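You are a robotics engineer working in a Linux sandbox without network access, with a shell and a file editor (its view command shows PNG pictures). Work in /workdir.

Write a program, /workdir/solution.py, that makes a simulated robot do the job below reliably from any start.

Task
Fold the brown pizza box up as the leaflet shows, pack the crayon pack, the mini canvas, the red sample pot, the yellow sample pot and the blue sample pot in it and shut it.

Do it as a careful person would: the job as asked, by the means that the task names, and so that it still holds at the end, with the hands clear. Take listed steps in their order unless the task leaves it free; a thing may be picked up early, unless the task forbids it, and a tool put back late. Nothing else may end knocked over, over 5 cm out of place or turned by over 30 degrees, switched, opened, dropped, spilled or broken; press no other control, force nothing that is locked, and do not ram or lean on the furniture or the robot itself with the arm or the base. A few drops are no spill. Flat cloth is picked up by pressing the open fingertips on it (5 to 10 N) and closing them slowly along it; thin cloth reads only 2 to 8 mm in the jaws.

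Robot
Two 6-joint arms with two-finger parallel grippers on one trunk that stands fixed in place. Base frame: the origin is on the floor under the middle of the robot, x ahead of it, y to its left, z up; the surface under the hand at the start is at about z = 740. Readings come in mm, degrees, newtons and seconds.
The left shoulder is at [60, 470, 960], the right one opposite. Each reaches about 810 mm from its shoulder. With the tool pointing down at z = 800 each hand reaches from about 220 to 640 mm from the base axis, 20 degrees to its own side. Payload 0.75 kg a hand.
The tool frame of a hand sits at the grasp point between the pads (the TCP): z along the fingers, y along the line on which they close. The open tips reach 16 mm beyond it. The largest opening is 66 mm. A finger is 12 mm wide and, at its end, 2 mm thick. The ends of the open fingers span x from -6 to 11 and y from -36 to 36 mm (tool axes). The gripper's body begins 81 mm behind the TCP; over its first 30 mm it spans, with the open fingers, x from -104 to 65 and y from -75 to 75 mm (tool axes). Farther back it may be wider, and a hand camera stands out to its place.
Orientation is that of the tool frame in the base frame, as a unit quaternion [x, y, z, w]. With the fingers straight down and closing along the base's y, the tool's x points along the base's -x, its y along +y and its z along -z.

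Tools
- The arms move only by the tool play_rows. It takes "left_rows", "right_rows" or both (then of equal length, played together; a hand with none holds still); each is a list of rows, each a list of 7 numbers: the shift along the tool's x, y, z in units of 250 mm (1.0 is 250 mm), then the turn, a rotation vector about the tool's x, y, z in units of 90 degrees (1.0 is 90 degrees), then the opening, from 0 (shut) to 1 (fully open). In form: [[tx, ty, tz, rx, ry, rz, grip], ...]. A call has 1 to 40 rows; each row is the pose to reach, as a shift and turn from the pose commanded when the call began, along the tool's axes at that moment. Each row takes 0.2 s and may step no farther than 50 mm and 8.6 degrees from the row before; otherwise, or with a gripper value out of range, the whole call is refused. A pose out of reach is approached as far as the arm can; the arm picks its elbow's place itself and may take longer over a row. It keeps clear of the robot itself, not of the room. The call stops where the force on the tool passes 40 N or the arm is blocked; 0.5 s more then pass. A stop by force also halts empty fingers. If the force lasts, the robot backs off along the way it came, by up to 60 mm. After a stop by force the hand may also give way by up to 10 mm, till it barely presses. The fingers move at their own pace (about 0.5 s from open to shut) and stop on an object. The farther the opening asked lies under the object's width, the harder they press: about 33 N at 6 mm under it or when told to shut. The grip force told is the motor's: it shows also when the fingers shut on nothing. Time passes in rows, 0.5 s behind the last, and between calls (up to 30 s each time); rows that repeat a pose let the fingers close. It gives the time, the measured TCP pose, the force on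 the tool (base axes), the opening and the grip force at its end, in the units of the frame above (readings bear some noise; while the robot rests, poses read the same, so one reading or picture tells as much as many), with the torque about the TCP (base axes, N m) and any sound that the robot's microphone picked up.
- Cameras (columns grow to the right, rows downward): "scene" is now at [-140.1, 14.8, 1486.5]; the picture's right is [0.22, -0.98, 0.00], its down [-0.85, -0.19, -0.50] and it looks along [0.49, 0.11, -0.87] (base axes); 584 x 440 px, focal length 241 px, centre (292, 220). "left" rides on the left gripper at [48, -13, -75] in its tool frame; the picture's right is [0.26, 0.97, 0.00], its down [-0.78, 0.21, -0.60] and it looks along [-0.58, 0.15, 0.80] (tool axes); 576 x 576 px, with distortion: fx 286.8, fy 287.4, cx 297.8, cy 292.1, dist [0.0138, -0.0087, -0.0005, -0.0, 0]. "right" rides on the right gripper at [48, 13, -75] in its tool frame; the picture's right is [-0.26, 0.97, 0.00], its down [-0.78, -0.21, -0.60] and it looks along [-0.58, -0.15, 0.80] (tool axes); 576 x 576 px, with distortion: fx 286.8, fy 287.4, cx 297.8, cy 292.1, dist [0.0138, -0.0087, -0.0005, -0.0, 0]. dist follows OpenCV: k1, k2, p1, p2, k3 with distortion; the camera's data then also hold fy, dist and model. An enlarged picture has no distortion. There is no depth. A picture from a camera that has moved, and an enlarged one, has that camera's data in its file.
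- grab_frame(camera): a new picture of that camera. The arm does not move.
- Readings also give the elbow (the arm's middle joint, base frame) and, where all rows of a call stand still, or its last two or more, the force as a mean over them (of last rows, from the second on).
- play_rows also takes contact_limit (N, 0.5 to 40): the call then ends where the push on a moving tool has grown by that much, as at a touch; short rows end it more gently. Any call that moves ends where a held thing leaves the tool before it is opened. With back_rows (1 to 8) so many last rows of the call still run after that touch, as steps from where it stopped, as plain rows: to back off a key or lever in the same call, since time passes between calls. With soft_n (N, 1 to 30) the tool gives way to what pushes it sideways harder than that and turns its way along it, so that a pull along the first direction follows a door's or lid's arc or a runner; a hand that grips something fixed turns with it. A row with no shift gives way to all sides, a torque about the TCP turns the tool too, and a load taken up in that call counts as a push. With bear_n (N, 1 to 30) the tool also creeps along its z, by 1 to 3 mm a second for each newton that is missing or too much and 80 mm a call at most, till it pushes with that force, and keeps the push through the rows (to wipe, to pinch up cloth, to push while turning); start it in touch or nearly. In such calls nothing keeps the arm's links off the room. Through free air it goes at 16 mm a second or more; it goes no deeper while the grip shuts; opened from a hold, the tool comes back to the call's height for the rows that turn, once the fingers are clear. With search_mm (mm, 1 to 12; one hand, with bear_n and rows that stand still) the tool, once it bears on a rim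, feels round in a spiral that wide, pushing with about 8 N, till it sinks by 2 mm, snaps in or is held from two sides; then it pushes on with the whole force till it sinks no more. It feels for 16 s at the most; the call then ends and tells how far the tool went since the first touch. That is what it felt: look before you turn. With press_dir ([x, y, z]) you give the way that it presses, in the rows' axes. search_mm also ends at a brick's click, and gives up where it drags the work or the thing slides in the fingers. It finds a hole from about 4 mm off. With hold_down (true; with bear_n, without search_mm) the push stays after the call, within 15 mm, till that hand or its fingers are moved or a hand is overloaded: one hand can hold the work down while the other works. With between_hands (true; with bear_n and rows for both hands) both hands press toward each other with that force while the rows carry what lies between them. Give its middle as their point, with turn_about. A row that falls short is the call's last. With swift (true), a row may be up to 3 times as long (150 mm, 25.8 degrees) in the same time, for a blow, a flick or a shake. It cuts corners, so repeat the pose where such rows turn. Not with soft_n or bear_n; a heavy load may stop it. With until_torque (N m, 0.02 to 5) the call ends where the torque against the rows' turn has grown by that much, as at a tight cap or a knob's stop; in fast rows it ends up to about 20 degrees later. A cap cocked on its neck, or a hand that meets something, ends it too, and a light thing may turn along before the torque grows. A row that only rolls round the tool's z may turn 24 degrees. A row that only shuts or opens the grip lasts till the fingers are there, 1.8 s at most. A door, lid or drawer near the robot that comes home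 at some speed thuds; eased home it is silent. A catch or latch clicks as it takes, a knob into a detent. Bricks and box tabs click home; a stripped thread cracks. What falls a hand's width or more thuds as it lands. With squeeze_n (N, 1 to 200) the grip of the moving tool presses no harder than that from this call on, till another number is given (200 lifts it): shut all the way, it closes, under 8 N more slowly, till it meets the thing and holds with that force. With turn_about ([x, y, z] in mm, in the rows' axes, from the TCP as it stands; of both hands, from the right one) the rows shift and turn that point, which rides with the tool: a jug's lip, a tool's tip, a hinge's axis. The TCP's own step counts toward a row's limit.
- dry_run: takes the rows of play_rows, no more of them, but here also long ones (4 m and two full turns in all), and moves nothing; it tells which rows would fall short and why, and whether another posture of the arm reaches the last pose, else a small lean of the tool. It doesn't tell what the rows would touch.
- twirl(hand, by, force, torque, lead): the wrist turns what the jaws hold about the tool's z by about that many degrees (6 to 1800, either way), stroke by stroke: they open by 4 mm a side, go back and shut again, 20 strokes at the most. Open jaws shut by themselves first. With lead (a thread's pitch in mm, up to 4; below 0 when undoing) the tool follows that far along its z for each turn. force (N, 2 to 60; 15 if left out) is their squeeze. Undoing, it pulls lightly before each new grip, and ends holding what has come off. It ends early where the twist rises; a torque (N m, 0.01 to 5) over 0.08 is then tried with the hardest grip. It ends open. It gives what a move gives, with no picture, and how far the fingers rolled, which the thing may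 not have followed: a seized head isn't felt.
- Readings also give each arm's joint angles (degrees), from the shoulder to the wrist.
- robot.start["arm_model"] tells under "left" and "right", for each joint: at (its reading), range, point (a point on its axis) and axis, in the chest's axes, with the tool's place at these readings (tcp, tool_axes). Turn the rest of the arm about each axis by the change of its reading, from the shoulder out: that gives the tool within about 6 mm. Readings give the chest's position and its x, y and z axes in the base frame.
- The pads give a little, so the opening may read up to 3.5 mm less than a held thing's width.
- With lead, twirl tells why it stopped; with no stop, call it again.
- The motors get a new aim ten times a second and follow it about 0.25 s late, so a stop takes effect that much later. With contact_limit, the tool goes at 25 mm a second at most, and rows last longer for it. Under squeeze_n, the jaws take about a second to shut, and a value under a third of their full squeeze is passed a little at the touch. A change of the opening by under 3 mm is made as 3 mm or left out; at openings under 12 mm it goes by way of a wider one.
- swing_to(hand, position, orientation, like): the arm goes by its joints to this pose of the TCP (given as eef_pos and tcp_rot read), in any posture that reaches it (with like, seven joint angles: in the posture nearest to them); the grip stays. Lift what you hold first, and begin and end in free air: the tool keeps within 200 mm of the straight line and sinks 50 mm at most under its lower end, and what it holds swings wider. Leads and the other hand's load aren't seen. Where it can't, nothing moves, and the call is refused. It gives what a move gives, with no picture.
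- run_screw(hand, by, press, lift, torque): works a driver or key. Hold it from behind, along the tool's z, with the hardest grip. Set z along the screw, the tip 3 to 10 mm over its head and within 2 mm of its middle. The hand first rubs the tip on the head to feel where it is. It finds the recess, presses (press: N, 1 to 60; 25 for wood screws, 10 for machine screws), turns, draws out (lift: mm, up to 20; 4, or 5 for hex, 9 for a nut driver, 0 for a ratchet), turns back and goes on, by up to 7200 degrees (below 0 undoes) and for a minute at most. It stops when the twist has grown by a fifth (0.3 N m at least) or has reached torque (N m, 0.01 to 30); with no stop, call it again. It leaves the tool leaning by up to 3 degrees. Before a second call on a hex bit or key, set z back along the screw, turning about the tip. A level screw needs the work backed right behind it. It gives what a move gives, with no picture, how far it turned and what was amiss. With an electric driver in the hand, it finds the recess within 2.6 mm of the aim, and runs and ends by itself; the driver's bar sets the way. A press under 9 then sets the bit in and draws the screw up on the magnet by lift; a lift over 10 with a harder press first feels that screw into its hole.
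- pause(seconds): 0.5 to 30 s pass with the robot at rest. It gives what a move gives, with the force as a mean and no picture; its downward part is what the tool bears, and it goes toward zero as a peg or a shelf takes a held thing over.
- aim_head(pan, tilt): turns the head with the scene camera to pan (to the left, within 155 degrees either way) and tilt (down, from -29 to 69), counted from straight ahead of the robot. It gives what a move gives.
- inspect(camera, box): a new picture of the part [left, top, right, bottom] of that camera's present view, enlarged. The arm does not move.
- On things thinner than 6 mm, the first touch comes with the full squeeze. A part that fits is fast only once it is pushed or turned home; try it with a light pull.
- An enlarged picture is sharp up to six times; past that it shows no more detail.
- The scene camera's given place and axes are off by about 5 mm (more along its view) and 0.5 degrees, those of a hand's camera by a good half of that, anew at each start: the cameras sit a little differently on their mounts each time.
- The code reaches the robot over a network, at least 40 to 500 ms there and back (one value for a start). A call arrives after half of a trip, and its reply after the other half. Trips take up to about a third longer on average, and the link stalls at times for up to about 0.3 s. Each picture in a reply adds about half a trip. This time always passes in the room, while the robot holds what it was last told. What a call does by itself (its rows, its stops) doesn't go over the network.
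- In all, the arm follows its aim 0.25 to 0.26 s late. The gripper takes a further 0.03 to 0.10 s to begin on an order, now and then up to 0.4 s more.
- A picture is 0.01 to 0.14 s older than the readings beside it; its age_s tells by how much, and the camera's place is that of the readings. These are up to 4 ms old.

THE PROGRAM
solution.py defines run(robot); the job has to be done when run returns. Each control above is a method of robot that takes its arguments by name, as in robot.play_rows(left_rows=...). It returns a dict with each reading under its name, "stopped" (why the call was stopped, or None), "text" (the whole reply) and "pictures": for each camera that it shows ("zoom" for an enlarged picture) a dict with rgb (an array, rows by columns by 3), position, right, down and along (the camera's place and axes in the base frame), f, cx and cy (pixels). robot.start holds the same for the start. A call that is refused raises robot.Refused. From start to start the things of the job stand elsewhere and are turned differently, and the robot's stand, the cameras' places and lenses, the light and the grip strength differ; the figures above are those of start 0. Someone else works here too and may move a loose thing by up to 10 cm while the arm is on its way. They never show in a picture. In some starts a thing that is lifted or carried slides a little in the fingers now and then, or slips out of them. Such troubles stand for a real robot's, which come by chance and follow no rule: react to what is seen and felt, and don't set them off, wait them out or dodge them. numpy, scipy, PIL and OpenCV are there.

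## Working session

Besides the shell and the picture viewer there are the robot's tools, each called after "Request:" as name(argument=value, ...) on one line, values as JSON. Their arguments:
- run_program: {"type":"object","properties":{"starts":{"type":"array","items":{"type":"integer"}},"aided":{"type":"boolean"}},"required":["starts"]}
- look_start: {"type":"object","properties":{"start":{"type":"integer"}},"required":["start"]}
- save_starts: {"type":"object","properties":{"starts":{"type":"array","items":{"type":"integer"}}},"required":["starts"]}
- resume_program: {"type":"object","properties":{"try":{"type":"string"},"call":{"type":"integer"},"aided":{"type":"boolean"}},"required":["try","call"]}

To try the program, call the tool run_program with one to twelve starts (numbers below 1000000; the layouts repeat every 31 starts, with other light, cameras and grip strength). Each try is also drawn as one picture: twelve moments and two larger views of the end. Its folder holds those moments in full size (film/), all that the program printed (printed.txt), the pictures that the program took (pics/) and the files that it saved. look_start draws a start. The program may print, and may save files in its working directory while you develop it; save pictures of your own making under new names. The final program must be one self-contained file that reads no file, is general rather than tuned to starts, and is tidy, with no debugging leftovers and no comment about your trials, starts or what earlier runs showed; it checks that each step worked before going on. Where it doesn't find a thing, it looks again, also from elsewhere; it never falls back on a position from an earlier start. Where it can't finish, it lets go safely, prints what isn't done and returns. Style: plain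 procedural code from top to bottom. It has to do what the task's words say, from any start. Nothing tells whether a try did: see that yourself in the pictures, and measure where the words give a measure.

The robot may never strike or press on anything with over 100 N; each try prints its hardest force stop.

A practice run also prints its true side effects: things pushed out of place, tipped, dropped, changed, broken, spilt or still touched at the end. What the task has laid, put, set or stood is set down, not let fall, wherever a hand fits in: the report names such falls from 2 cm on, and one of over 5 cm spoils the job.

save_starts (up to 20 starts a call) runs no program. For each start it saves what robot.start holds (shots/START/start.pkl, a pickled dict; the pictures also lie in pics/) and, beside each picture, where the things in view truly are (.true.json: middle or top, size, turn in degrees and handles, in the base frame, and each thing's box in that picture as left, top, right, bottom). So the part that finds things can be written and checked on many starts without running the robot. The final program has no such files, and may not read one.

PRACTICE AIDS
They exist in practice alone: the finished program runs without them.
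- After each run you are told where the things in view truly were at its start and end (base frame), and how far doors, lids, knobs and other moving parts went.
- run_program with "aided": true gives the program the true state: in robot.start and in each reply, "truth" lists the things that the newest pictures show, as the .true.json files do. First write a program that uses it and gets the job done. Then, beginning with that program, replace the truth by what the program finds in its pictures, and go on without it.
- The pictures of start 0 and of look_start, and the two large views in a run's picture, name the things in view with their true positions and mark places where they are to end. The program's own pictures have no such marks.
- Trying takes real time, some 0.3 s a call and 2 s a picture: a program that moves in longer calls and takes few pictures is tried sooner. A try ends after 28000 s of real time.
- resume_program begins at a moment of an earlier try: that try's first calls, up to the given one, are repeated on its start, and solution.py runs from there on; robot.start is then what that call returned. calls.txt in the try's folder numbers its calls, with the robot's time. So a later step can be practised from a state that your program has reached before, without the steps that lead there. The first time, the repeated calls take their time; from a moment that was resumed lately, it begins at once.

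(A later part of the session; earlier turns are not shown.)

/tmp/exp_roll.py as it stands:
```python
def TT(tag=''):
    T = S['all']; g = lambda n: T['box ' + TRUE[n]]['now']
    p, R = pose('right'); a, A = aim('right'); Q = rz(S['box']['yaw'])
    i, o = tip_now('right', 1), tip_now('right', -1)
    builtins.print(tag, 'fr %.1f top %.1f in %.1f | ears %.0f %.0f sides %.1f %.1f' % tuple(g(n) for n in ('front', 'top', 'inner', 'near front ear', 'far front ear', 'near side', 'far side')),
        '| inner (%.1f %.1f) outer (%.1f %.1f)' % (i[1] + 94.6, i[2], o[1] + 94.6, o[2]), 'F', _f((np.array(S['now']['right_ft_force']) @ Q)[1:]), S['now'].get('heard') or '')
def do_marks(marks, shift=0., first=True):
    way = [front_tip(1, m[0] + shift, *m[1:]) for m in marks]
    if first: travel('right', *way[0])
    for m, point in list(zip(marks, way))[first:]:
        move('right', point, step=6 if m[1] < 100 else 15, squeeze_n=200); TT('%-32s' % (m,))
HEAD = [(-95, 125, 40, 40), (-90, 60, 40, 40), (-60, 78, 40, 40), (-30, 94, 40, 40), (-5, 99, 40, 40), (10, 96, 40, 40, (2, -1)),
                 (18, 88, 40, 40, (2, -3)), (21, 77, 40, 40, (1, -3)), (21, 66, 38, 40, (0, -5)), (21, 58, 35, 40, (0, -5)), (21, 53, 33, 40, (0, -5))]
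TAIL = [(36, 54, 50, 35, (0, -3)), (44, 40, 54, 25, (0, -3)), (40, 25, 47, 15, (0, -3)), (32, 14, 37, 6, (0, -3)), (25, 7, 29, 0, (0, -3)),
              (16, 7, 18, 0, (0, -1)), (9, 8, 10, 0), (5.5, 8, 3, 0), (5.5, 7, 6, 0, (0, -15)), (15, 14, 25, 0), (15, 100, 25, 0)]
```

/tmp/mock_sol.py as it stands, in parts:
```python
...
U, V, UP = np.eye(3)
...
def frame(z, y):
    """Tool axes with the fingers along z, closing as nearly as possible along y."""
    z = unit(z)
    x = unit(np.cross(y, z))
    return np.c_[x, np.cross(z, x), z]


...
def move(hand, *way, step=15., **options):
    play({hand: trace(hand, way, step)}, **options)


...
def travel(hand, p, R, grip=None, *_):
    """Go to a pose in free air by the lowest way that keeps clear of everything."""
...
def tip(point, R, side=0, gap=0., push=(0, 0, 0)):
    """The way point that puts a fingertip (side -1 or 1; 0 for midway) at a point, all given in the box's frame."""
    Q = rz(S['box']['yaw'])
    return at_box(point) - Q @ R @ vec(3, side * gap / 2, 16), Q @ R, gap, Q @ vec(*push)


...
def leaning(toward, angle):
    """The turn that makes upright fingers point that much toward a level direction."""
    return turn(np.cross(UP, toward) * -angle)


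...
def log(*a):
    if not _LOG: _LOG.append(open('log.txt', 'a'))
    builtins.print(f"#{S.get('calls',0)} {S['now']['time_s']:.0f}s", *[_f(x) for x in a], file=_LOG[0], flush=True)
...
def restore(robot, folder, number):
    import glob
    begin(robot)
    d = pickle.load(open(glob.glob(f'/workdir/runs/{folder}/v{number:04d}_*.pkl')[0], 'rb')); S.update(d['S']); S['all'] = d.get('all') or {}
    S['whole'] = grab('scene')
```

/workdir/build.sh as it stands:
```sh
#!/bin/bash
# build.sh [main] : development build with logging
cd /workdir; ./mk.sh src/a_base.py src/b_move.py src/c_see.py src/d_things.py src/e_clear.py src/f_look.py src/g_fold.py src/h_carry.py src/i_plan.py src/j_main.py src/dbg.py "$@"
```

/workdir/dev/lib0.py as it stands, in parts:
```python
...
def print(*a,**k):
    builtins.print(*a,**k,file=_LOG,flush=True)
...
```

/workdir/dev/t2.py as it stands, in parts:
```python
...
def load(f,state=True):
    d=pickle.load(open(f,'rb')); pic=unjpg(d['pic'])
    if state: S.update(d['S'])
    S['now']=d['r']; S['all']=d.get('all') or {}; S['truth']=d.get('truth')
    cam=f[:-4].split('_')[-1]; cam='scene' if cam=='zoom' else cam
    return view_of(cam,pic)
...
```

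Request:
resume_program(try="089_start105", call=306, aided=true)

```text
start 105: the program ran to its end; ended at 727 s after 23 calls; force stops 0; side effects: kit box is still touched; picture: runs/090_start105/film.png
truly, at the start (base frame, mm): brown pizza box middle [358.0, 145.0, 741.0], turned -6.0 degrees; crayon pack middle [374.0, -122.0, 748.0], turned -33.0 degrees; brown pizza box inside top [358.0, 146.0, 742.0], turned -6.0 degrees; mini canvas middle [273.0, -142.0, 748.0], turned -172.0 degrees; red sample pot middle [516.0, -117.0, 749.0], turned -3.0 degrees; yellow sample pot middle [545.0, -58.0, 749.0], turned 169.0 degrees; blue sample pot middle [635.0, -87.0, 749.0], turned 155.0 degrees; brown pizza box front wall middle [346.0, 25.0, 741.0], turned to -0.0 degrees (shut 90.0, open 0.0); brown pizza box left side middle [242.0, 157.0, 741.0], turned to 0.0 degrees (shut 90.0, open 0.0); brown pizza box wall top middle [343.0, -4.0, 741.0], turned to -0.0 degrees (shut 90.0, open 0.0); brown pizza box left front ear middle [229.0, 36.0, 741.0], turned to -0.0 degrees (shut 90.0, open 0.0); brown pizza box inner wall middle [340.0, -31.0, 741.0], turned to -0.0 degrees (shut 90.0, open 0.0); brown pizza box right side middle [475.0, 132.0, 741.0], turned to 0.0 degrees (shut 90.0, open 0.0); brown pizza box right front ear middle [462.0, 12.0, 741.0], turned to -0.0 degrees (shut 90.0, open 0.0); brown pizza box back wall middle [371.0, 265.0, 741.0], turned to -0.0 degrees (shut 90.0, open 0.0); brown pizza box left back ear middle [255.0, 276.0, 741.0], turned to 0.0 degrees (shut 90.0, open 0.0)
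truly, at the end (base frame, mm): brown pizza box middle [389.0, 86.0, 741.0], turned 3.0 degrees; crayon pack middle [528.0, -191.0, 748.0], turned -89.0 degrees; brown pizza box inside top [389.0, 87.0, 742.0], turned 3.0 degrees; mini canvas middle [289.0, -193.0, 748.0], turned 90.0 degrees; red sample pot middle [516.0, -117.0, 749.0], turned -3.0 degrees; yellow sample pot middle [545.0, -58.0, 749.0], turned 169.0 degrees; blue sample pot middle [635.0, -87.0, 749.0], turned 155.0 degrees; brown pizza box inner wall middle [394.0, -17.0, 798.0], turned to 68.9 degrees (shut 90.0, open 0.0); brown pizza box back wall middle [384.0, 207.0, 741.0], turned to 0.1 degrees (shut 90.0, open 0.0); brown pizza box left back ear middle [321.0, 176.0, 768.0], turned to 89.5 degrees (shut 90.0, open 0.0); brown pizza box right back ear middle [450.0, 182.0, 768.0], turned to 87.8 degrees (shut 90.0, open 0.0); brown pizza box wall top middle [395.0, -40.0, 785.0], turned to 33.4 degrees (shut 90.0, open 0.0); brown pizza box front wall middle [394.0, -24.0, 762.0], turned to 52.0 degrees (shut 90.0, open 0.0); brown pizza box right side middle [481.0, 90.0, 767.0], turned to 86.5 degrees (shut 90.0, open 0.0); brown pizza box right front ear middle [456.0, -4.0, 768.0], turned to 88.1 degrees (shut 90.0, open 0.0); brown pizza box left side middle [297.0, 82.0, 767.0], turned to 87.4 degrees (shut 90.0, open 0.0)
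truly, parts that move: brown pizza box front wall turns from 90 (shut) to 0 (open) degrees: -0 at the start, -0 to 92.4 on the way, 52 at the end; brown pizza box left side turns from 90 (shut) to 0 (open) degrees: 0 at the start, 0 to 148.5 on the way, 87.4 at the end; brown pizza box wall top turns from 90 (shut) to 0 (open) degrees: -0 at the start, -0 to 61.2 on the way, 33.4 at the end; brown pizza box left front ear turns from 90 (shut) to 0 (open) degrees: -0 at the start, -25.9 to 154.8 on the way, 89.6 at the end; brown pizza box inner wall turns from 90 (shut) to 0 (open) degrees: -0 at the start, -0 to 119.7 on the way, 68.9 at the end; brown pizza box right side turns from 90 (shut) to 0 (open) degrees: 0 at the start, 0 to 147.8 on the way, 86.5 at the end; brown pizza box right front ear turns from 90 (shut) to 0 (open) degrees: -0 at the start, -23.3 to 154 on the way, 88.1 at the end; brown pizza box back wall turns from 90 (shut) to 0 (open) degrees: -0 at the start, -0 to 0.2 on the way, 0.1 at the end
40, 40)                 fr 84.7 top 3.7 in 3.2 | ears 89 89 sides 84.2 83.4 | inner (-6.0 99.8) outer (-36.3 74.5) F [-0.7 -0.2] 
(10, 96, 40, 40, (2, -1))        fr 90.5 top 7.6 in 6.6 | ears 91 91 sides 84.2 83.4 | inner (9.2 95.6) outer (-21.1 70.3) F [-0.9 -0.8] 
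(18, 88, 40, 40, (2, -3))        fr 91.7 top 13.6 in 12.2 | ears 104 102 sides 84.2 83.3 | inner (16.2 86.7) outer (-14.2 61.5) F [-3.4 1.0] 
(21, 77, 40, 40, (1, -3))        fr 92.4 top 25.7 in 12.6 | ears 111 108 sides 84.2 83.0 | inner (20.3 77.1) outer (-10.0 51.8) F [-1.2 2.3] 
(21, 66, 38, 40, (0, -5))        fr 91.6 top 49.1 in 11.3 | ears 102 100 sides 84.2 82.6 | inner (19.1 64.3) outer (-9.6 40.3) F [-0.2 3.3] 
(21, 58, 35, 40, (0, -5))        fr 91.6 top 61.2 in 14.8 | ears 103 103 sides 84.2 84.1 | inner (21.1 59.0) outer (-5.5 36.7) F [-1.4 5.5] 
(21, 53, 33, 40, (0, -5))        fr 91.5 top 61.1 in 19.0 | ears 103 104 sides 84.2 84.5 | inner (21.9 57.9) outer (-2.8 36.8) F [-0.8 8.7] 
(36, 54, 50, 35, (0, -3))        fr 91.4 top 57.7 in 28.3 | ears 104 104 sides 84.2 84.9 | inner (33.4 57.4) outer (-7.8 28.5) F [-2.6 3.6] 
(44, 40, 54, 25, (0, -3))        fr 91.2 top 40.0 in 58.4 | ears 102 102 sides 84.2 85.4 | inner (43.7 50.7) outer (-4.5 27.5) F [-0.8 6.4] 
(40, 25, 47, 15, (0, -3))        fr 87.3 top 59.6 in 75.2 | ears 89 89 sides 84.2 87.8 | inner (38.8 23.8) outer (-6.5 12.0) F [0.2 0.4] 
(32, 14, 37, 6, (0, -3))         fr 88.2 top 60.8 in 87.5 | ears 90 90 sides 84.2 88.0 | inner (32.0 10.7) outer (-5.0 7.1) F [-0.8 -1.1] 
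(25, 7, 29, 0, (0, -3))          fr 88.8 top 59.1 in 99.7 | ears 90 90 sides 84.2 88.1 | inner (23.8 3.9) outer (-5.6 4.1) F [2.7 -0.9] 
(16, 7, 18, 0, (0, -1))          fr 89.4 top 58.4 in 109.9 | ears 90 90 sides 84.2 88.1 | inner (16.0 5.6) outer (-2.5 5.6) F [3.3 -1.4] 
(9, 8, 10, 0)                    fr 90.0 top 59.1 in 116.9 | ears 90 90 sides 84.2 88.2 | inner (9.3 8.8) outer (-0.2 8.8) F [7.4 -0.2] 
(5.5, 8, 3, 0)                   fr 90.2 top 60.4 in 119.4 | ears 90 90 sides 84.2 88.4 | inner (6.1 8.6) outer (0.5 8.6) F [-1.2 0.6] 
(5.5, 7, 6, 0, (0, -15))         fr 90.2 top 60.2 in 119.7 | ears 90 90 sides 84.2 88.4 | inner (5.7 7.6) outer (0.7 7.6) F [1.8 9.1] 
(15, 14, 25, 0)                  fr 89.4 top 51.2 in 114.0 | ears 90 90 sides 84.2 88.3 | inner (16.1 16.0) outer (-9.7 15.8) F [0.2 -0.5] 
(15, 100, 25, 0)                 fr 52.0 top 33.4 in 68.9 | ears 90 88 sides 87.4 86.5 | inner (14.3 103.4) outer (-11.2 103.3) F [-5.0 -1.3]
```

```bash
cd /workdir; cat > /tmp/sides.py <<'E'
import glob,re,sys,pickle,numpy as np
for d in sorted(glob.glob('/workdir/runs/08[7-9]_*')):
    L=open(d+'/log.txt').read()
    m=re.search(r'#(\d+) \S+ STEP roll',L)
    if not m: continue
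    n=int(m.group(1)); f=[x for k in (0,1,2) for x in glob.glob(f'{d}/v{n+k:04d}_*.pkl')]
    A=pickle.load(open(f[0],'rb'))['all']
    g=lambda n:A['box '+n]['now']
    s=[re.findall(e+r' side=\(([\d.]+) ([\d.]+)\)',L[:L.find('STEP far back ear')])[-1] for e in('near','far')]
    print(d[-12:], 'sides after fold',s,'at roll',g('left side'),g('right side'),'ears',g('left front ear'),g('right front ear'),'front',g('front wall'),'rolls',L.count('STEP roll'))
E
python3 /tmp/sides.py
```

```text
/087_start38 sides after fold [('84.0', '86.4'), ('85.0', '86.6')] at roll 84.6 84.7 ears 92.3 90.6 front 44.4 rolls 1
/087_start43 sides after fold [('87.1', '87.1'), ('86.8', '86.5')] at roll 85.3 84.2 ears 89.3 88.5 front 43.0 rolls 1
/087_start49 sides after fold [('85.1', '85.9'), ('89.0', '87.8')] at roll 85.2 86.7 ears 89.2 92.4 front 45.3 rolls 1
/087_start50 sides after fold [('85.1', '86.1'), ('89.3', '88.2')] at roll 84.5 86.7 ears 90.0 89.6 front 45.8 rolls 1
/087_start51 sides after fold [('86.2', '87.2'), ('88.4', '87.0')] at roll 84.3 86.2 ears 89.9 89.2 front 44.8 rolls 1
/087_start52 sides after fold [('85.8', '86.9'), ('88.6', '86.2')] at roll 86.0 83.7 ears 89.6 89.1 front 44.8 rolls 1
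/087_start65 sides after fold [('85.7', '86.7'), ('85.4', '85.6')] at roll 84.8 85.7 ears 90.5 90.6 front 45.2 rolls 1
/087_start68 sides after fold [('84.7', '87.5'), ('88.6', '86.2')] at roll 85.0 85.6 ears 89.5 91.2 front 43.3 rolls 1
/087_start77 sides after fold [('85.4', '85.9'), ('86.3', '86.6')] at roll 84.7 85.4 ears 90.4 90.1 front 45.1 rolls 1
/087_start87 sides after fold [('86.0', '85.8'), ('87.2', '87.3')] at roll 83.6 86.1 ears 91.3 90.2 front 45.4 rolls 1
/087_start90 sides after fold [('85.3', '86.9'), ('86.8', '85.7')] at roll 83.7 84.6 ears 89.7 88.2 front 44.2 rolls 1
/087_start91 sides after fold [('86.9', '88.2'), ('88.6', '86.8')] at roll 85.4 83.8 ears 90.3 90.5 front 45.3 rolls 1
/088_start13 sides after fold [('86.8', '88.5'), ('89.1', '86.4')] at roll 86.9 85.2 ears 89.9 90.1 front 45.2 rolls 1
/088_start23 sides after fold [('84.2', '86.8'), ('85.0', '85.7')] at roll 85.0 83.5 ears 89.4 89.1 front 44.2 rolls 1
/088_start24 sides after fold [('83.8', '86.2'), ('84.9', '85.7')] at roll 83.8 85.5 ears 91.9 89.5 front 44.2 rolls 1
/088_start27 sides after fold [('85.7', '87.3'), ('88.8', '87.0')] at roll 85.0 85.8 ears 91.6 90.4 front 45.6 rolls 1
/088_start30 sides after fold [('86.0', '86.8'), ('86.0', '86.0')] at roll 84.8 84.3 ears 90.3 89.9 front 45.7 rolls 1
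/088_start36 sides after fold [('85.7', '86.5'), ('85.5', '85.6')] at roll 85.1 84.0 ears 89.0 89.3 front 44.1 rolls 1
/088_start38 sides after fold [('84.2', '86.7'), ('84.8', '86.2')] at roll 84.7 85.7 ears 89.8 89.4 front 44.7 rolls 1
/088_start42 sides after fold [('84.6', '86.3'), ('89.9', '86.6')] at roll 85.5 85.3 ears 91.7 89.9 front 44.7 rolls 1
/088_start51 sides after fold [('86.2', '86.8'), ('86.2', '86.5')] at roll 84.7 87.0 ears 89.7 91.0 front 45.2 rolls 1
/088_start52 sides after fold [('84.8', '85.5'), ('88.3', '86.3')] at roll 84.6 85.0 ears 89.1 89.0 front 44.7 rolls 1
/088_start90 sides after fold [('85.0', '86.2'), ('87.6', '85.8')] at roll 83.5 84.8 ears 88.9 86.9 front 39.7 rolls 1
/088_start91 sides after fold [('86.9', '88.1'), ('88.3', '87.0')] at roll 86.2 86.4 ears 90.2 90.7 front 44.7 rolls 1
089_start100 sides after fold [('85.3', '86.0'), ('84.8', '85.8')] at roll 84.6 84.1 ears 89.3 89.0 front 44.3 rolls 1
089_start103 sides after fold [('85.5', '86.6'), ('85.0', '85.7')] at roll 85.3 85.5 ears 92.4 90.4 front 46.1 rolls 1
089_start105 sides after fold [('85.3', '86.7'), ('85.7', '85.9')] at roll 84.2 83.4 ears 89.1 88.1 front 43.4 rolls 12
089_start107 sides after fold [('86.0', '86.7'), ('85.7', '87.0')] at roll 85.3 86.5 ears 90.0 90.2 front 44.3 rolls 1
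089_start110 sides after fold [('85.7', '86.4'), ('88.3', '86.6')] at roll 84.2 85.3 ears 90.2 89.8 front 44.6 rolls 1
089_start111 sides after fold [('85.6', '87.0'), ('84.7', '85.5')] at roll 85.4 84.9 ears 89.9 89.7 front 45.4 rolls 1
089_start118 sides after fold [('84.6', '87.0'), ('89.0', '88.1')] at roll 85.3 86.2 ears 91.5 90.4 front 46.0 rolls 1
089_start122 sides after fold [('85.3', '86.7'), ('86.1', '86.0')] at roll 83.9 85.0 ears 90.3 91.7 front 44.6 rolls 1
/089_start36 sides after fold [('86.0', '87.0'), ('85.8', '86.1')] at roll 85.5 84.6 ears 89.2 88.8 front 43.9 rolls 1
/089_start91 sides after fold [('86.6', '87.9'), ('87.0', '86.6')] at roll 85.0 84.0 ears 90.2 90.4 front 45.9 rolls 1
/089_start96 sides after fold [('84.1', '86.2'), ('88.1', '85.9')] at roll 83.4 85.2 ears 90.2 89.5 front 45.5 rolls 1
/089_start99 sides after fold [('85.7', '86.3'), ('88.0', '86.5')] at roll 85.2 85.0 ears 90.1 89.6 front 44.9 rolls 1
```

```bash
cd /workdir; cat > /tmp/exp1.py <<'E'
def run(robot):
    restore(robot, '089_start105', 307)
    do_marks(HEAD[:-1] + [(21, 54, 35, 40, (0, -5)), (15, 53, 27, 40, (0, -8)), (10, 53, 20, 40, (0, -13)), (7, 53, 16, 40, (0, -17)), (10, 54, 20, 40, (0, -5)), (21, 53, 33, 40, (0, -4))] + TAIL)
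E
./build.sh /tmp/exp_roll.py /tmp/exp1.py
```

```text
(no output)
```

Request:
resume_program(try="089_start105", call=306, aided=true)

```text
start 105: the program ran to its end; ended at 739 s after 32 calls; force stops 0; side effects: kit box is still touched; picture: runs/091_start105/film.png
truly, at the start (base frame, mm): brown pizza box middle [358.0, 145.0, 741.0], turned -6.0 degrees; crayon pack middle [374.0, -122.0, 748.0], turned -33.0 degrees; brown pizza box inside top [358.0, 146.0, 742.0], turned -6.0 degrees; mini canvas middle [273.0, -142.0, 748.0], turned -172.0 degrees; red sample pot middle [516.0, -117.0, 749.0], turned -3.0 degrees; yellow sample pot middle [545.0, -58.0, 749.0], turned 169.0 degrees; blue sample pot middle [635.0, -87.0, 749.0], turned 155.0 degrees; brown pizza box front wall middle [346.0, 25.0, 741.0], turned to -0.0 degrees (shut 90.0, open 0.0); brown pizza box left side middle [242.0, 157.0, 741.0], turned to 0.0 degrees (shut 90.0, open 0.0); brown pizza box wall top middle [343.0, -4.0, 741.0], turned to -0.0 degrees (shut 90.0, open 0.0); brown pizza box left front ear middle [229.0, 36.0, 741.0], turned to -0.0 degrees (shut 90.0, open 0.0); brown pizza box inner wall middle [340.0, -31.0, 741.0], turned to -0.0 degrees (shut 90.0, open 0.0); brown pizza box right side middle [475.0, 132.0, 741.0], turned to 0.0 degrees (shut 90.0, open 0.0); brown pizza box right front ear middle [462.0, 12.0, 741.0], turned to -0.0 degrees (shut 90.0, open 0.0); brown pizza box back wall middle [371.0, 265.0, 741.0], turned to -0.0 degrees (shut 90.0, open 0.0); brown pizza box left back ear middle [255.0, 276.0, 741.0], turned to 0.0 degrees (shut 90.0, open 0.0)
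truly, at the end (base frame, mm): brown pizza box middle [388.0, 85.0, 741.0], turned 2.0 degrees; crayon pack middle [528.0, -191.0, 748.0], turned -89.0 degrees; brown pizza box inside top [388.0, 86.0, 742.0], turned 2.0 degrees; mini canvas middle [289.0, -193.0, 748.0], turned 90.0 degrees; red sample pot middle [516.0, -117.0, 749.0], turned -3.0 degrees; yellow sample pot middle [545.0, -58.0, 749.0], turned 169.0 degrees; blue sample pot middle [635.0, -87.0, 749.0], turned 155.0 degrees; brown pizza box back wall middle [383.0, 205.0, 741.0], turned to 0.2 degrees (shut 90.0, open 0.0); brown pizza box wall top middle [392.0, -8.0, 793.0], turned to 82.7 degrees (shut 90.0, open 0.0); brown pizza box left back ear middle [321.0, 175.0, 767.0], turned to 89.4 degrees (shut 90.0, open 0.0); brown pizza box right back ear middle [448.0, 180.0, 767.0], turned to 87.8 degrees (shut 90.0, open 0.0); brown pizza box inner wall middle [392.0, -5.0, 768.0], turned to 96.5 degrees (shut 90.0, open 0.0); brown pizza box front wall middle [392.0, -10.0, 767.0], turned to 89.5 degrees (shut 90.0, open 0.0); brown pizza box right front ear middle [454.0, -5.0, 767.0], turned to 89.6 degrees (shut 90.0, open 0.0); brown pizza box right side middle [480.0, 88.0, 767.0], turned to 89.0 degrees (shut 90.0, open 0.0); brown pizza box left side middle [297.0, 81.0, 767.0], turned to 89.4 degrees (shut 90.0, open 0.0)
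truly, parts that move: brown pizza box front wall turns from 90 (shut) to 0 (open) degrees: -0 at the start, -0 to 92.7 on the way, 89.5 at the end; brown pizza box left side turns from 90 (shut) to 0 (open) degrees: 0 at the start, 0 to 89.4 on the way, 89.4 at the end; brown pizza box wall top turns from 90 (shut) to 0 (open) degrees: -0 at the start, -0 to 101.9 on the way, 82.7 at the end; brown pizza box left front ear turns from 90 (shut) to 0 (open) degrees: -0 at the start, -0 to 113.2 on the way, 89.6 at the end; brown pizza box inner wall turns from 90 (shut) to 0 (open) degrees: -0 at the start, -0 to 108.3 on the way, 96.5 at the end; brown pizza box right side turns from 90 (shut) to 0 (open) degrees: 0 at the start, 0 to 90.3 on the way, 89 at the end; brown pizza box right front ear turns from 90 (shut) to 0 (open) degrees: -0 at the start, -0 to 110.7 on the way, 89.6 at the end; brown pizza box back wall turns from 90 (shut) to 0 (open) degrees: -0 at the start, -0 to 0.2 on the way, 0.2 at the end
[-0.2 3.4] 
(21, 58, 35, 40, (0, -5))        fr 90.9 top 68.4 in 12.4 | ears 103 103 sides 84.2 85.4 | inner (21.0 57.6) outer (-5.9 35.1) F [0.6 3.8] 
(21, 54, 35, 40, (0, -5))        fr 91.3 top 68.6 in 13.5 | ears 104 104 sides 84.2 85.7 | inner (21.5 57.1) outer (-5.4 34.2) F [-2.4 7.8] 
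(15, 53, 27, 40, (0, -8))        fr 81.5 top 92.3 in 10.8 | ears 90 89 sides 84.2 90.3 | inner (13.5 52.4) outer (-8.1 34.5) F [1.8 5.5] 
(10, 53, 20, 40, (0, -13))       fr 82.6 top 94.8 in 6.3 | ears 90 90 sides 84.2 90.0 | inner (7.0 52.6) outer (-9.0 39.4) F [-1.8 11.3] 
(7, 53, 16, 40, (0, -17))        fr 81.5 top 94.8 in 6.4 | ears 89 89 sides 84.2 90.0 | inner (6.2 52.7) outer (-6.9 41.7) F [3.2 12.9] 
(10, 54, 20, 40, (0, -5))        fr 84.3 top 92.1 in 6.1 | ears 91 90 sides 84.2 89.4 | inner (9.0 53.5) outer (-6.5 40.5) F [0.3 3.0] 
(21, 53, 33, 40, (0, -4))        fr 90.5 top 91.9 in 7.0 | ears 93 93 sides 84.2 89.5 | inner (20.3 51.2) outer (-5.6 29.7) F [1.6 2.0] 
(36, 54, 50, 35, (0, -3))        fr 90.3 top 89.4 in 6.6 | ears 91 90 sides 84.2 89.2 | inner (33.6 51.1) outer (-7.5 23.0) F [-1.6 1.1] 
(44, 40, 54, 25, (0, -3))        fr 90.4 top 100.4 in 11.2 | ears 90 90 sides 84.2 90.0 | inner (42.3 38.4) outer (-5.8 16.5) F [-2.3 1.6] 
(40, 25, 47, 15, (0, -3))        fr 90.5 top 101.5 in 27.0 | ears 90 90 sides 84.2 90.0 | inner (39.2 26.0) outer (-6.2 13.9) F [2.5 2.0] 
(32, 14, 37, 6, (0, -3))         fr 90.5 top 101.9 in 45.6 | ears 90 90 sides 84.2 90.0 | inner (31.3 13.0) outer (-5.2 9.3) F [0.5 -0.2] 
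(25, 7, 29, 0, (0, -3))          fr 90.5 top 101.6 in 57.5 | ears 90 90 sides 84.2 90.0 | inner (24.1 5.1) outer (-5.0 5.4) F [3.4 -0.7] 
(16, 7, 18, 0, (0, -1))          fr 89.2 top 77.5 in 95.3 | ears 90 90 sides 84.2 89.4 | inner (15.2 4.4) outer (-3.0 4.5) F [0.2 0.6] 
(9, 8, 10, 0)                    fr 89.5 top 73.9 in 102.0 | ears 90 90 sides 84.2 89.3 | inner (9.3 7.0) outer (-0.8 7.1) F [-3.0 -2.2] 
(5.5, 8, 3, 0)                   fr 90.0 top 71.9 in 108.3 | ears 90 90 sides 84.2 89.2 | inner (5.8 5.9) outer (0.2 6.0) F [1.7 1.4] 
(5.5, 7, 6, 0, (0, -15))         fr 89.6 top 82.4 in 98.1 | ears 90 90 sides 84.2 89.1 | inner (4.6 1.7) outer (-2.1 1.7) F [2.0 6.7] 
(15, 14, 25, 0)                  fr 89.5 top 82.7 in 96.5 | ears 90 90 sides 84.2 89.1 | inner (15.1 12.7) outer (-10.4 12.8) F [-4.2 -0.2] 
(15, 100, 25, 0)                 fr 89.5 top 82.7 in 96.5 | ears 90 90 sides 89.4 89.0 | inner (14.8 100.8) outer (-10.7 100.8) F [4.2 -0.8]
```

```bash
cd /workdir; cat > /tmp/exp1.py <<'E'
def run(robot):
    restore(robot, '089_start105', 335)
    do_marks([(-30, 135, 66, 40), (-30, 86, 66, 40), (10, 84, 66, 40), (49, 84, 66, 40, (3, 0)), (25, 68, 34, 40, (3, 0)), (16, 60, 22, 40, (3, -3)), (11, 55, 15, 40, (3, -12)),
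      (9, 53, 12, 40, (3, -22)), (14, 54, 19, 40, (3, -2)), (22, 50, 25, 20, (3, -2)), (26, 42, 27, 0, (2, -2)), (26, 24, 27, 0, (2, -2)), (24, 7, 26, 0, (1, -3))] + TAIL[5:])
E
./build.sh /tmp/exp_roll.py /tmp/exp1.py
```

```text
(no output)
```

Request:
resume_program(try="089_start105", call=334, aided=true)

```text
start 105: the program ran to its end; ended at 780 s after 20 calls; force stops 0; side effects: kit box is still touched; picture: runs/092_start105/film.png
truly, at the start (base frame, mm): brown pizza box middle [358.0, 145.0, 741.0], turned -6.0 degrees; crayon pack middle [374.0, -122.0, 748.0], turned -33.0 degrees; brown pizza box inside top [358.0, 146.0, 742.0], turned -6.0 degrees; mini canvas middle [273.0, -142.0, 748.0], turned -172.0 degrees; red sample pot middle [516.0, -117.0, 749.0], turned -3.0 degrees; yellow sample pot middle [545.0, -58.0, 749.0], turned 169.0 degrees; blue sample pot middle [635.0, -87.0, 749.0], turned 155.0 degrees; brown pizza box front wall middle [346.0, 25.0, 741.0], turned to -0.0 degrees (shut 90.0, open 0.0); brown pizza box left side middle [242.0, 157.0, 741.0], turned to 0.0 degrees (shut 90.0, open 0.0); brown pizza box wall top middle [343.0, -4.0, 741.0], turned to -0.0 degrees (shut 90.0, open 0.0); brown pizza box left front ear middle [229.0, 36.0, 741.0], turned to -0.0 degrees (shut 90.0, open 0.0); brown pizza box inner wall middle [340.0, -31.0, 741.0], turned to -0.0 degrees (shut 90.0, open 0.0); brown pizza box right side middle [475.0, 132.0, 741.0], turned to 0.0 degrees (shut 90.0, open 0.0); brown pizza box right front ear middle [462.0, 12.0, 741.0], turned to -0.0 degrees (shut 90.0, open 0.0); brown pizza box back wall middle [371.0, 265.0, 741.0], turned to -0.0 degrees (shut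 90.0, open 0.0); brown pizza box left back ear middle [255.0, 276.0, 741.0], turned to 0.0 degrees (shut 90.0, open 0.0)
truly, at the end (base frame, mm): brown pizza box middle [389.0, 86.0, 741.0], turned 3.0 degrees; crayon pack middle [528.0, -191.0, 748.0], turned -89.0 degrees; brown pizza box inside top [389.0, 87.0, 742.0], turned 3.0 degrees; mini canvas middle [289.0, -193.0, 748.0], turned 90.0 degrees; red sample pot middle [516.0, -117.0, 749.0], turned -3.0 degrees; yellow sample pot middle [545.0, -58.0, 749.0], turned 169.0 degrees; blue sample pot middle [635.0, -87.0, 749.0], turned 155.0 degrees; brown pizza box back wall middle [384.0, 207.0, 741.0], turned to 0.2 degrees (shut 90.0, open 0.0); brown pizza box inner wall middle [394.0, -16.0, 796.0], turned to 68.5 degrees (shut 90.0, open 0.0); brown pizza box left back ear middle [320.0, 176.0, 768.0], turned to 89.4 degrees (shut 90.0, open 0.0); brown pizza box right back ear middle [450.0, 182.0, 768.0], turned to 87.8 degrees (shut 90.0, open 0.0); brown pizza box wall top middle [395.0, -40.0, 785.0], turned to 38.7 degrees (shut 90.0, open 0.0); brown pizza box front wall middle [394.0, -24.0, 762.0], turned to 52.2 degrees (shut 90.0, open 0.0); brown pizza box right side middle [481.0, 90.0, 767.0], turned to 86.5 degrees (shut 90.0, open 0.0); brown pizza box right front ear middle [456.0, -4.0, 768.0], turned to 88.1 degrees (shut 90.0, open 0.0); brown pizza box left side middle [297.0, 82.0, 767.0], turned to 87.4 degrees (shut 90.0, open 0.0)
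truly, parts that move: brown pizza box front wall turns from 90 (shut) to 0 (open) degrees: -0 at the start, -0 to 92.2 on the way, 52.2 at the end; brown pizza box left side turns from 90 (shut) to 0 (open) degrees: 0 at the start, 0 to 87.4 on the way, 87.4 at the end; brown pizza box wall top turns from 90 (shut) to 0 (open) degrees: -0 at the start, -0 to 69.4 on the way, 38.7 at the end; brown pizza box left front ear turns from 90 (shut) to 0 (open) degrees: -0 at the start, -0 to 108.8 on the way, 89.6 at the end; brown pizza box inner wall turns from 90 (shut) to 0 (open) degrees: -0 at the start, -0 to 117 on the way, 68.5 at the end; brown pizza box right side turns from 90 (shut) to 0 (open) degrees: 0 at the start, 0 to 88.6 on the way, 86.5 at the end; brown pizza box right front ear turns from 90 (shut) to 0 (open) degrees: -0 at the start, -0 to 106.5 on the way, 88.1 at the end; brown pizza box back wall turns from 90 (shut) to 0 (open) degrees: -0 at the start, -0 to 0.2 on the way, 0.2 at the end
, 86, 66, 40)                fr 52.2 top 38.7 in 64.7 | ears 89 88 sides 87.3 86.5 | inner (-31.0 87.0) outer (-81.8 44.7) F [0.3 -0.4] 
(10, 84, 66, 40)                 fr 52.2 top 38.7 in 64.7 | ears 89 88 sides 87.3 86.5 | inner (9.0 84.4) outer (-41.9 42.2) F [-1.0 -0.4] 
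(49, 84, 66, 40, (3, 0))         fr 89.0 top 38.6 in 64.6 | ears 90 90 sides 87.3 86.5 | inner (49.7 87.1) outer (-1.1 44.8) F [-0.6 -0.7] 
(25, 68, 34, 40, (3, 0))         fr 90.4 top 38.3 in 64.5 | ears 91 91 sides 87.3 86.3 | inner (26.6 72.5) outer (0.5 50.3) F [1.3 -0.3] 
(16, 60, 22, 40, (3, -3))        fr 88.6 top 38.3 in 64.4 | ears 90 90 sides 87.3 86.3 | inner (15.9 62.8) outer (-1.2 48.5) F [-0.7 0.4] 
(11, 55, 15, 40, (3, -12))       fr 87.8 top 47.0 in 95.5 | ears 89 89 sides 87.3 88.0 | inner (10.8 47.5) outer (-1.7 37.3) F [4.2 2.8] 
(9, 53, 12, 40, (3, -22))        fr 87.9 top 48.1 in 96.9 | ears 89 89 sides 87.3 88.1 | inner (10.5 46.8) outer (-0.8 37.5) F [7.5 14.0] 
(14, 54, 19, 40, (3, -2))        fr 87.9 top 50.3 in 89.0 | ears 89 89 sides 87.3 87.5 | inner (13.9 45.5) outer (-1.3 33.1) F [0.3 -2.5] 
(22, 50, 25, 20, (3, -2))        fr 90.5 top 41.6 in 71.7 | ears 91 91 sides 87.3 86.8 | inner (23.7 49.2) outer (0.3 40.8) F [0.8 -0.1] 
(26, 42, 27, 0, (2, -2))         fr 88.9 top 45.8 in 78.2 | ears 90 90 sides 87.3 86.6 | inner (26.8 42.3) outer (-1.2 42.4) F [-0.7 0.8] 
(26, 24, 27, 0, (2, -2))         fr 89.1 top 53.6 in 93.5 | ears 90 90 sides 87.3 87.1 | inner (25.9 25.2) outer (-0.4 25.3) F [-2.6 -0.5] 
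(24, 7, 26, 0, (1, -3))          fr 89.1 top 56.1 in 104.0 | ears 90 90 sides 87.3 87.5 | inner (22.8 4.2) outer (-3.2 4.2) F [-2.2 -1.9] 
(16, 7, 18, 0, (0, -1))          fr 89.4 top 58.1 in 110.5 | ears 90 90 sides 87.3 87.8 | inner (16.0 5.2) outer (-2.2 5.3) F [-0.7 -1.5] 
(9, 8, 10, 0)                    fr 89.8 top 60.3 in 114.0 | ears 90 90 sides 87.3 88.2 | inner (10.3 11.3) outer (-0.1 11.3) F [-4.3 0.3] 
(5.5, 8, 3, 0)                   fr 90.1 top 62.9 in 117.0 | ears 90 90 sides 87.3 88.4 | inner (6.4 11.3) outer (0.8 11.3) F [-4.5 1.1] 
(5.5, 7, 6, 0, (0, -15))         fr 90.1 top 63.7 in 116.3 | ears 90 90 sides 87.3 88.4 | inner (5.9 1.7) outer (-1.4 1.8) F [1.4 5.2] 
(15, 14, 25, 0)                  fr 89.3 top 57.3 in 109.7 | ears 90 90 sides 87.3 88.4 | inner (15.3 15.1) outer (-9.9 15.2) F [3.9 0.4] 
(15, 100, 25, 0)                 fr 52.2 top 38.7 in 68.5 | ears 90 88 sides 87.4 86.5 | inner (15.1 103.2) outer (-9.8 103.2) F [-5.5 -1.6]
```

```bash
cd /workdir; cat $(ls -d runs/*_start105 | tail -1)/printed.txt
```

```text
(-30, 86, 66, 40)                fr 52.2 top 38.7 in 64.7 | ears 89 88 sides 87.3 86.5 | inner (-31.0 87.0) outer (-81.8 44.7) F [0.3 -0.4] 
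(10, 84, 66, 40)                 fr 52.2 top 38.7 in 64.7 | ears 89 88 sides 87.3 86.5 | inner (9.0 84.4) outer (-41.9 42.2) F [-1.0 -0.4] 
(49, 84, 66, 40, (3, 0))         fr 89.0 top 38.6 in 64.6 | ears 90 90 sides 87.3 86.5 | inner (49.7 87.1) outer (-1.1 44.8) F [-0.6 -0.7] 
(25, 68, 34, 40, (3, 0))         fr 90.4 top 38.3 in 64.5 | ears 91 91 sides 87.3 86.3 | inner (26.6 72.5) outer (0.5 50.3) F [1.3 -0.3] 
(16, 60, 22, 40, (3, -3))        fr 88.6 top 38.3 in 64.4 | ears 90 90 sides 87.3 86.3 | inner (15.9 62.8) outer (-1.2 48.5) F [-0.7 0.4] 
(11, 55, 15, 40, (3, -12))       fr 87.8 top 47.0 in 95.5 | ears 89 89 sides 87.3 88.0 | inner (10.8 47.5) outer (-1.7 37.3) F [4.2 2.8] 
(9, 53, 12, 40, (3, -22))        fr 87.9 top 48.1 in 96.9 | ears 89 89 sides 87.3 88.1 | inner (10.5 46.8) outer (-0.8 37.5) F [7.5 14.0] 
(14, 54, 19, 40, (3, -2))        fr 87.9 top 50.3 in 89.0 | ears 89 89 sides 87.3 87.5 | inner (13.9 45.5) outer (-1.3 33.1) F [0.3 -2.5] 
(22, 50, 25, 20, (3, -2))        fr 90.5 top 41.6 in 71.7 | ears 91 91 sides 87.3 86.8 | inner (23.7 49.2) outer (0.3 40.8) F [0.8 -0.1] 
(26, 42, 27, 0, (2, -2))         fr 88.9 top 45.8 in 78.2 | ears 90 90 sides 87.3 86.6 | inner (26.8 42.3) outer (-1.2 42.4) F [-0.7 0.8] 
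(26, 24, 27, 0, (2, -2))         fr 89.1 top 53.6 in 93.5 | ears 90 90 sides 87.3 87.1 | inner (25.9 25.2) outer (-0.4 25.3) F [-2.6 -0.5] 
(24, 7, 26, 0, (1, -3))          fr 89.1 top 56.1 in 104.0 | ears 90 90 sides 87.3 87.5 | inner (22.8 4.2) outer (-3.2 4.2) F [-2.2 -1.9] 
(16, 7, 18, 0, (0, -1))          fr 89.4 top 58.1 in 110.5 | ears 90 90 sides 87.3 87.8 | inner (16.0 5.2) outer (-2.2 5.3) F [-0.7 -1.5] 
(9, 8, 10, 0)                    fr 89.8 top 60.3 in 114.0 | ears 90 90 sides 87.3 88.2 | inner (10.3 11.3) outer (-0.1 11.3) F [-4.3 0.3] 
(5.5, 8, 3, 0)                   fr 90.1 top 62.9 in 117.0 | ears 90 90 sides 87.3 88.4 | inner (6.4 11.3) outer (0.8 11.3) F [-4.5 1.1] 
(5.5, 7, 6, 0, (0, -15))         fr 90.1 top 63.7 in 116.3 | ears 90 90 sides 87.3 88.4 | inner (5.9 1.7) outer (-1.4 1.8) F [1.4 5.2] 
(15, 14, 25, 0)                  fr 89.3 top 57.3 in 109.7 | ears 90 90 sides 87.3 88.4 | inner (15.3 15.1) outer (-9.9 15.2) F [3.9 0.4] 
(15, 100, 25, 0)                 fr 52.2 top 38.7 in 68.5 | ears 90 88 sides 87.4 86.5 | inner (15.1 103.2) outer (-9.8 103.2) F [-5.5 -1.6] 
```

```bash
cd /workdir; cat >> /tmp/exp_roll.py <<'E'
def ramp(marks):
    way = [tip((0, x - 94.6, z), leaning(V, t) @ frame(-UP, -U), push=(0, *f)) for x, z, t, f in marks]
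    travel('right', *way[0])
    for m, point in list(zip(marks, way))[1:]:
        move('right', point, step=6 if m[1] < 100 else 15, squeeze_n=200); TT('%-32s' % (m,))
RETRY = [(-30, 135, 66, 40), (-30, 86, 66, 40), (10, 84, 66, 40), (49, 84, 66, 40, (3, 0)), (32, 56, 36, 25, (3, -1)), (26, 42, 27, 0, (2, -2)), (26, 24, 27, 0, (2, -2)), (24, 7, 26, 0, (1, -3))] + TAIL[5:]
E
cat > /tmp/exp1.py <<'E'
def run(robot):
    restore(robot, '089_start105', 335)
    ramp([(-60,110,35,(0,0)), (-52,34,35,(0,0)), (-6,40,35,(2,0)), (-4,49,35,(2,0)), (2,54,35,(3,-3)), (3,53,20,(3,-15)), (3,53,0,(2,-22)), (3,53,-10,(2,-22)), (-10,62,0,(0,0)), (-40,110,0,(0,0))])
    do_marks(RETRY)
E
./build.sh /tmp/exp_roll.py /tmp/exp1.py
```

```text
(no output)
```

Request:
resume_program(try="089_start105", call=334, aided=true)

```text
start 105: the program ran to its end; ended at 798 s after 25 calls; force stops 0; side effects: kit box is still touched; picture: runs/093_start105/film.png
truly, at the start (base frame, mm): brown pizza box middle [358.0, 145.0, 741.0], turned -6.0 degrees; crayon pack middle [374.0, -122.0, 748.0], turned -33.0 degrees; brown pizza box inside top [358.0, 146.0, 742.0], turned -6.0 degrees; mini canvas middle [273.0, -142.0, 748.0], turned -172.0 degrees; red sample pot middle [516.0, -117.0, 749.0], turned -3.0 degrees; yellow sample pot middle [545.0, -58.0, 749.0], turned 169.0 degrees; blue sample pot middle [635.0, -87.0, 749.0], turned 155.0 degrees; brown pizza box front wall middle [346.0, 25.0, 741.0], turned to -0.0 degrees (shut 90.0, open 0.0); brown pizza box left side middle [242.0, 157.0, 741.0], turned to 0.0 degrees (shut 90.0, open 0.0); brown pizza box wall top middle [343.0, -4.0, 741.0], turned to -0.0 degrees (shut 90.0, open 0.0);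 brown pizza box left front ear middle [229.0, 36.0, 741.0], turned to -0.0 degrees (shut 90.0, open 0.0); brown pizza box inner wall middle [340.0, -31.0, 741.0], turned to -0.0 degrees (shut 90.0, open 0.0); brown pizza box right side middle [475.0, 132.0, 741.0], turned to 0.0 degrees (shut 90.0, open 0.0); brown pizza box right front ear middle [462.0, 12.0, 741.0], turned to -0.0 degrees (shut 90.0, open 0.0); brown pizza box back wall middle [371.0, 265.0, 741.0], turned to -0.0 degrees (shut 90.0, open 0.0); brown pizza box left back ear middle [255.0, 276.0, 741.0], turned to 0.0 degrees (shut 90.0, open 0.0)
truly, at the end (base frame, mm): brown pizza box middle [388.0, 86.0, 741.0], turned 2.0 degrees; crayon pack middle [528.0, -191.0, 748.0], turned -89.0 degrees; brown pizza box inside top [388.0, 87.0, 742.0], turned 2.0 degrees; mini canvas middle [289.0, -193.0, 748.0], turned 90.0 degrees; red sample pot middle [516.0, -117.0, 749.0], turned -3.0 degrees; yellow sample pot middle [545.0, -58.0, 749.0], turned 169.0 degrees; blue sample pot middle [635.0, -87.0, 749.0], turned 155.0 degrees; brown pizza box inner wall middle [392.0, -16.0, 796.0], turned to 68.9 degrees (shut 90.0, open 0.0); brown pizza box back wall middle [384.0, 207.0, 741.0], turned to 0.2 degrees (shut 90.0, open 0.0); brown pizza box left back ear middle [320.0, 176.0, 768.0], turned to 89.4 degrees (shut 90.0, open 0.0); brown pizza box right back ear middle [450.0, 182.0, 768.0], turned to 87.8 degrees (shut 90.0, open 0.0); brown pizza box wall top middle [393.0, -40.0, 785.0], turned to 38.7 degrees (shut 90.0, open 0.0); brown pizza box front wall middle [392.0, -24.0, 762.0], turned to 52.2 degrees (shut 90.0, open 0.0); brown pizza box right front ear middle [455.0, -5.0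, 768.0], turned to 88.1 degrees (shut 90.0, open 0.0); brown pizza box right side middle [481.0, 90.0, 767.0], turned to 86.5 degrees (shut 90.0, open 0.0); brown pizza box left side middle [296.0, 83.0, 767.0], turned to 87.4 degrees (shut 90.0, open 0.0)
truly, parts that move: brown pizza box front wall turns from 90 (shut) to 0 (open) degrees: -0 at the start, -0 to 91.1 on the way, 52.2 at the end; brown pizza box left side turns from 90 (shut) to 0 (open) degrees: 0 at the start, 0 to 87.4 on the way, 87.4 at the end; brown pizza box wall top turns from 90 (shut) to 0 (open) degrees: -0 at the start, -0 to 63.1 on the way, 38.7 at the end; brown pizza box left front ear turns from 90 (shut) to 0 (open) degrees: -0 at the start, -0 to 106.2 on the way, 89.6 at the end; brown pizza box inner wall turns from 90 (shut) to 0 (open) degrees: -0 at the start, -0 to 116.9 on the way, 68.9 at the end; brown pizza box right side turns from 90 (shut) to 0 (open) degrees: 0 at the start, 0 to 88.4 on the way, 86.5 at the end; brown pizza box right front ear turns from 90 (shut) to 0 (open) degrees: -0 at the start, -0 to 102.5 on the way, 88.1 at the end; brown pizza box back wall turns from 90 (shut) to 0 (open) degrees: -0 at the start, -0 to 0.3 on the way, 0.2 at the end
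))            fr 91.0 top 38.3 in 63.1 | ears 106 102 sides 87.3 86.2 | inner (-3.5 50.5) outer (-3.5 50.5) F [-4.5 14.9] 
(3, 53, 0, (2, -22))             fr 91.0 top 38.2 in 62.8 | ears 106 102 sides 87.3 86.2 | inner (-3.8 52.2) outer (-3.8 52.2) F [-10.6 19.7] 
(3, 53, -10, (2, -22))           fr 91.1 top 38.2 in 62.5 | ears 106 102 sides 87.3 86.2 | inner (-3.1 53.2) outer (-3.1 53.2) F [-2.4 22.9] 
(-10, 62, 0, (0, 0))             fr 52.2 top 38.2 in 62.4 | ears 89 88 sides 87.3 86.2 | inner (-10.6 61.9) outer (-10.6 61.9) F [5.0 0.0] 
(-40, 110, 0, (0, 0))            fr 52.2 top 38.2 in 62.4 | ears 89 88 sides 86.8 86.2 | inner (-41.2 111.8) outer (-41.2 111.8) F [-1.8 -1.0] 
(-30, 86, 66, 40)                fr 52.2 top 38.2 in 62.4 | ears 89 88 sides 86.8 86.2 | inner (-31.1 87.6) outer (-81.8 45.2) F [-1.0 0.4] 
(10, 84, 66, 40)                 fr 52.2 top 38.2 in 62.4 | ears 89 88 sides 86.8 86.2 | inner (9.1 84.4) outer (-41.8 42.2) F [-2.5 -0.8] 
(49, 84, 66, 40, (3, 0))         fr 89.6 top 38.1 in 62.4 | ears 90 90 sides 86.8 86.1 | inner (50.4 87.7) outer (-0.3 45.2) F [-1.1 -0.8] 
(32, 56, 36, 25, (3, -1))        fr 90.5 top 38.0 in 62.4 | ears 91 92 sides 86.8 86.0 | inner (33.7 57.4) outer (0.7 42.0) F [-1.2 -1.1] 
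(26, 42, 27, 0, (2, -2))         fr 89.4 top 44.8 in 76.9 | ears 90 91 sides 86.8 86.0 | inner (27.2 43.4) outer (-0.5 43.4) F [3.7 1.0] 
(26, 24, 27, 0, (2, -2))         fr 88.5 top 51.5 in 93.4 | ears 90 90 sides 86.8 87.1 | inner (26.7 25.9) outer (-1.0 25.9) F [-6.7 -0.9] 
(24, 7, 26, 0, (1, -3))          fr 89.1 top 55.2 in 103.6 | ears 90 90 sides 86.8 87.5 | inner (24.2 4.7) outer (-2.7 4.8) F [-4.8 -1.1] 
(16, 7, 18, 0, (0, -1))          fr 89.5 top 57.7 in 110.9 | ears 90 90 sides 86.8 87.8 | inner (16.0 6.1) outer (-2.2 6.2) F [-3.6 -2.3] 
(9, 8, 10, 0)                    fr 89.9 top 61.2 in 114.7 | ears 90 90 sides 86.8 88.2 | inner (9.6 8.5) outer (-0.8 8.5) F [0.0 -1.9] 
(5.5, 8, 3, 0)                   fr 90.1 top 63.1 in 116.9 | ears 90 90 sides 86.8 88.4 | inner (6.2 8.6) outer (0.6 8.6) F [-3.4 0.0] 
(5.5, 7, 6, 0, (0, -15))         fr 90.1 top 63.1 in 116.9 | ears 90 90 sides 86.8 88.4 | inner (5.9 6.7) outer (0.9 6.6) F [6.1 10.4] 
(15, 14, 25, 0)                  fr 89.2 top 58.0 in 107.2 | ears 90 90 sides 86.8 88.4 | inner (16.8 13.4) outer (-8.1 13.4) F [7.6 -0.9] 
(15, 100, 25, 0)                 fr 52.2 top 38.7 in 68.9 | ears 90 88 sides 87.4 86.5 | inner (14.3 100.9) outer (-10.6 100.9) F [-2.4 -0.8]
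```

```bash
cd /workdir; head -12 $(ls -d runs/*_start105 | tail -1)/printed.txt
```

```text
(-52, 34, 35, (0, 0))            fr 52.2 top 38.7 in 64.7 | ears 89 88 sides 87.3 86.5 | inner (-53.5 36.1) outer (-53.5 36.1) F [-0.2 0.6] 
(-6, 40, 35, (2, 0))             fr 88.5 top 38.6 in 64.6 | ears 90 90 sides 87.3 86.5 | inner (-6.1 41.8) outer (-6.1 41.8) F [-1.8 -0.2] 
(-4, 49, 35, (2, 0))             fr 90.1 top 38.5 in 64.6 | ears 90 91 sides 87.3 86.5 | inner (-4.1 50.4) outer (-4.1 50.4) F [0.2 -1.4] 
(2, 54, 35, (3, -3))             fr 90.8 top 38.5 in 64.6 | ears 100 98 sides 87.3 86.3 | inner (-3.2 50.6) outer (-3.2 50.6) F [-5.4 -2.2] 
(3, 53, 20, (3, -15))            fr 91.0 top 38.3 in 63.1 | ears 106 102 sides 87.3 86.2 | inner (-3.5 50.5) outer (-3.5 50.5) F [-4.5 14.9] 
(3, 53, 0, (2, -22))             fr 91.0 top 38.2 in 62.8 | ears 106 102 sides 87.3 86.2 | inner (-3.8 52.2) outer (-3.8 52.2) F [-10.6 19.7] 
(3, 53, -10, (2, -22))           fr 91.1 top 38.2 in 62.5 | ears 106 102 sides 87.3 86.2 | inner (-3.1 53.2) outer (-3.1 53.2) F [-2.4 22.9] 
(-10, 62, 0, (0, 0))             fr 52.2 top 38.2 in 62.4 | ears 89 88 sides 87.3 86.2 | inner (-10.6 61.9) outer (-10.6 61.9) F [5.0 0.0] 
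(-40, 110, 0, (0, 0))            fr 52.2 top 38.2 in 62.4 | ears 89 88 sides 86.8 86.2 | inner (-41.2 111.8) outer (-41.2 111.8) F [-1.8 -1.0] 
(-30, 86, 66, 40)                fr 52.2 top 38.2 in 62.4 | ears 89 88 sides 86.8 86.2 | inner (-31.1 87.6) outer (-81.8 45.2) F [-1.0 0.4] 
(10, 84, 66, 40)                 fr 52.2 top 38.2 in 62.4 | ears 89 88 sides 86.8 86.2 | inner (9.1 84.4) outer (-41.8 42.2) F [-2.5 -0.8] 
(49, 84, 66, 40, (3, 0))         fr 89.6 top 38.1 in 62.4 | ears 90 90 sides 86.8 86.1 | inner (50.4 87.7) outer (-0.3 45.2) F [-1.1 -0.8] 
```

```bash
cd /workdir; cat > /tmp/exp1.py <<'E'
def run(robot):
    restore(robot, '089_start105', 335)
    ramp([(-60,110,35,(0,0)), (-52,34,35,(0,0)), (-8,42,35,(0,0)), (-7,56,35,(0,0)), (3,57,35,(2,0)), (3,53,20,(3,-15)), (3,53,0,(2,-22)), (3,53,-10,(2,-22)), (-10,62,0,(0,0)), (-40,110,0,(0,0))])
    do_marks(RETRY)
E
./build.sh /tmp/exp_roll.py /tmp/exp1.py
```

```text
(no output)
```

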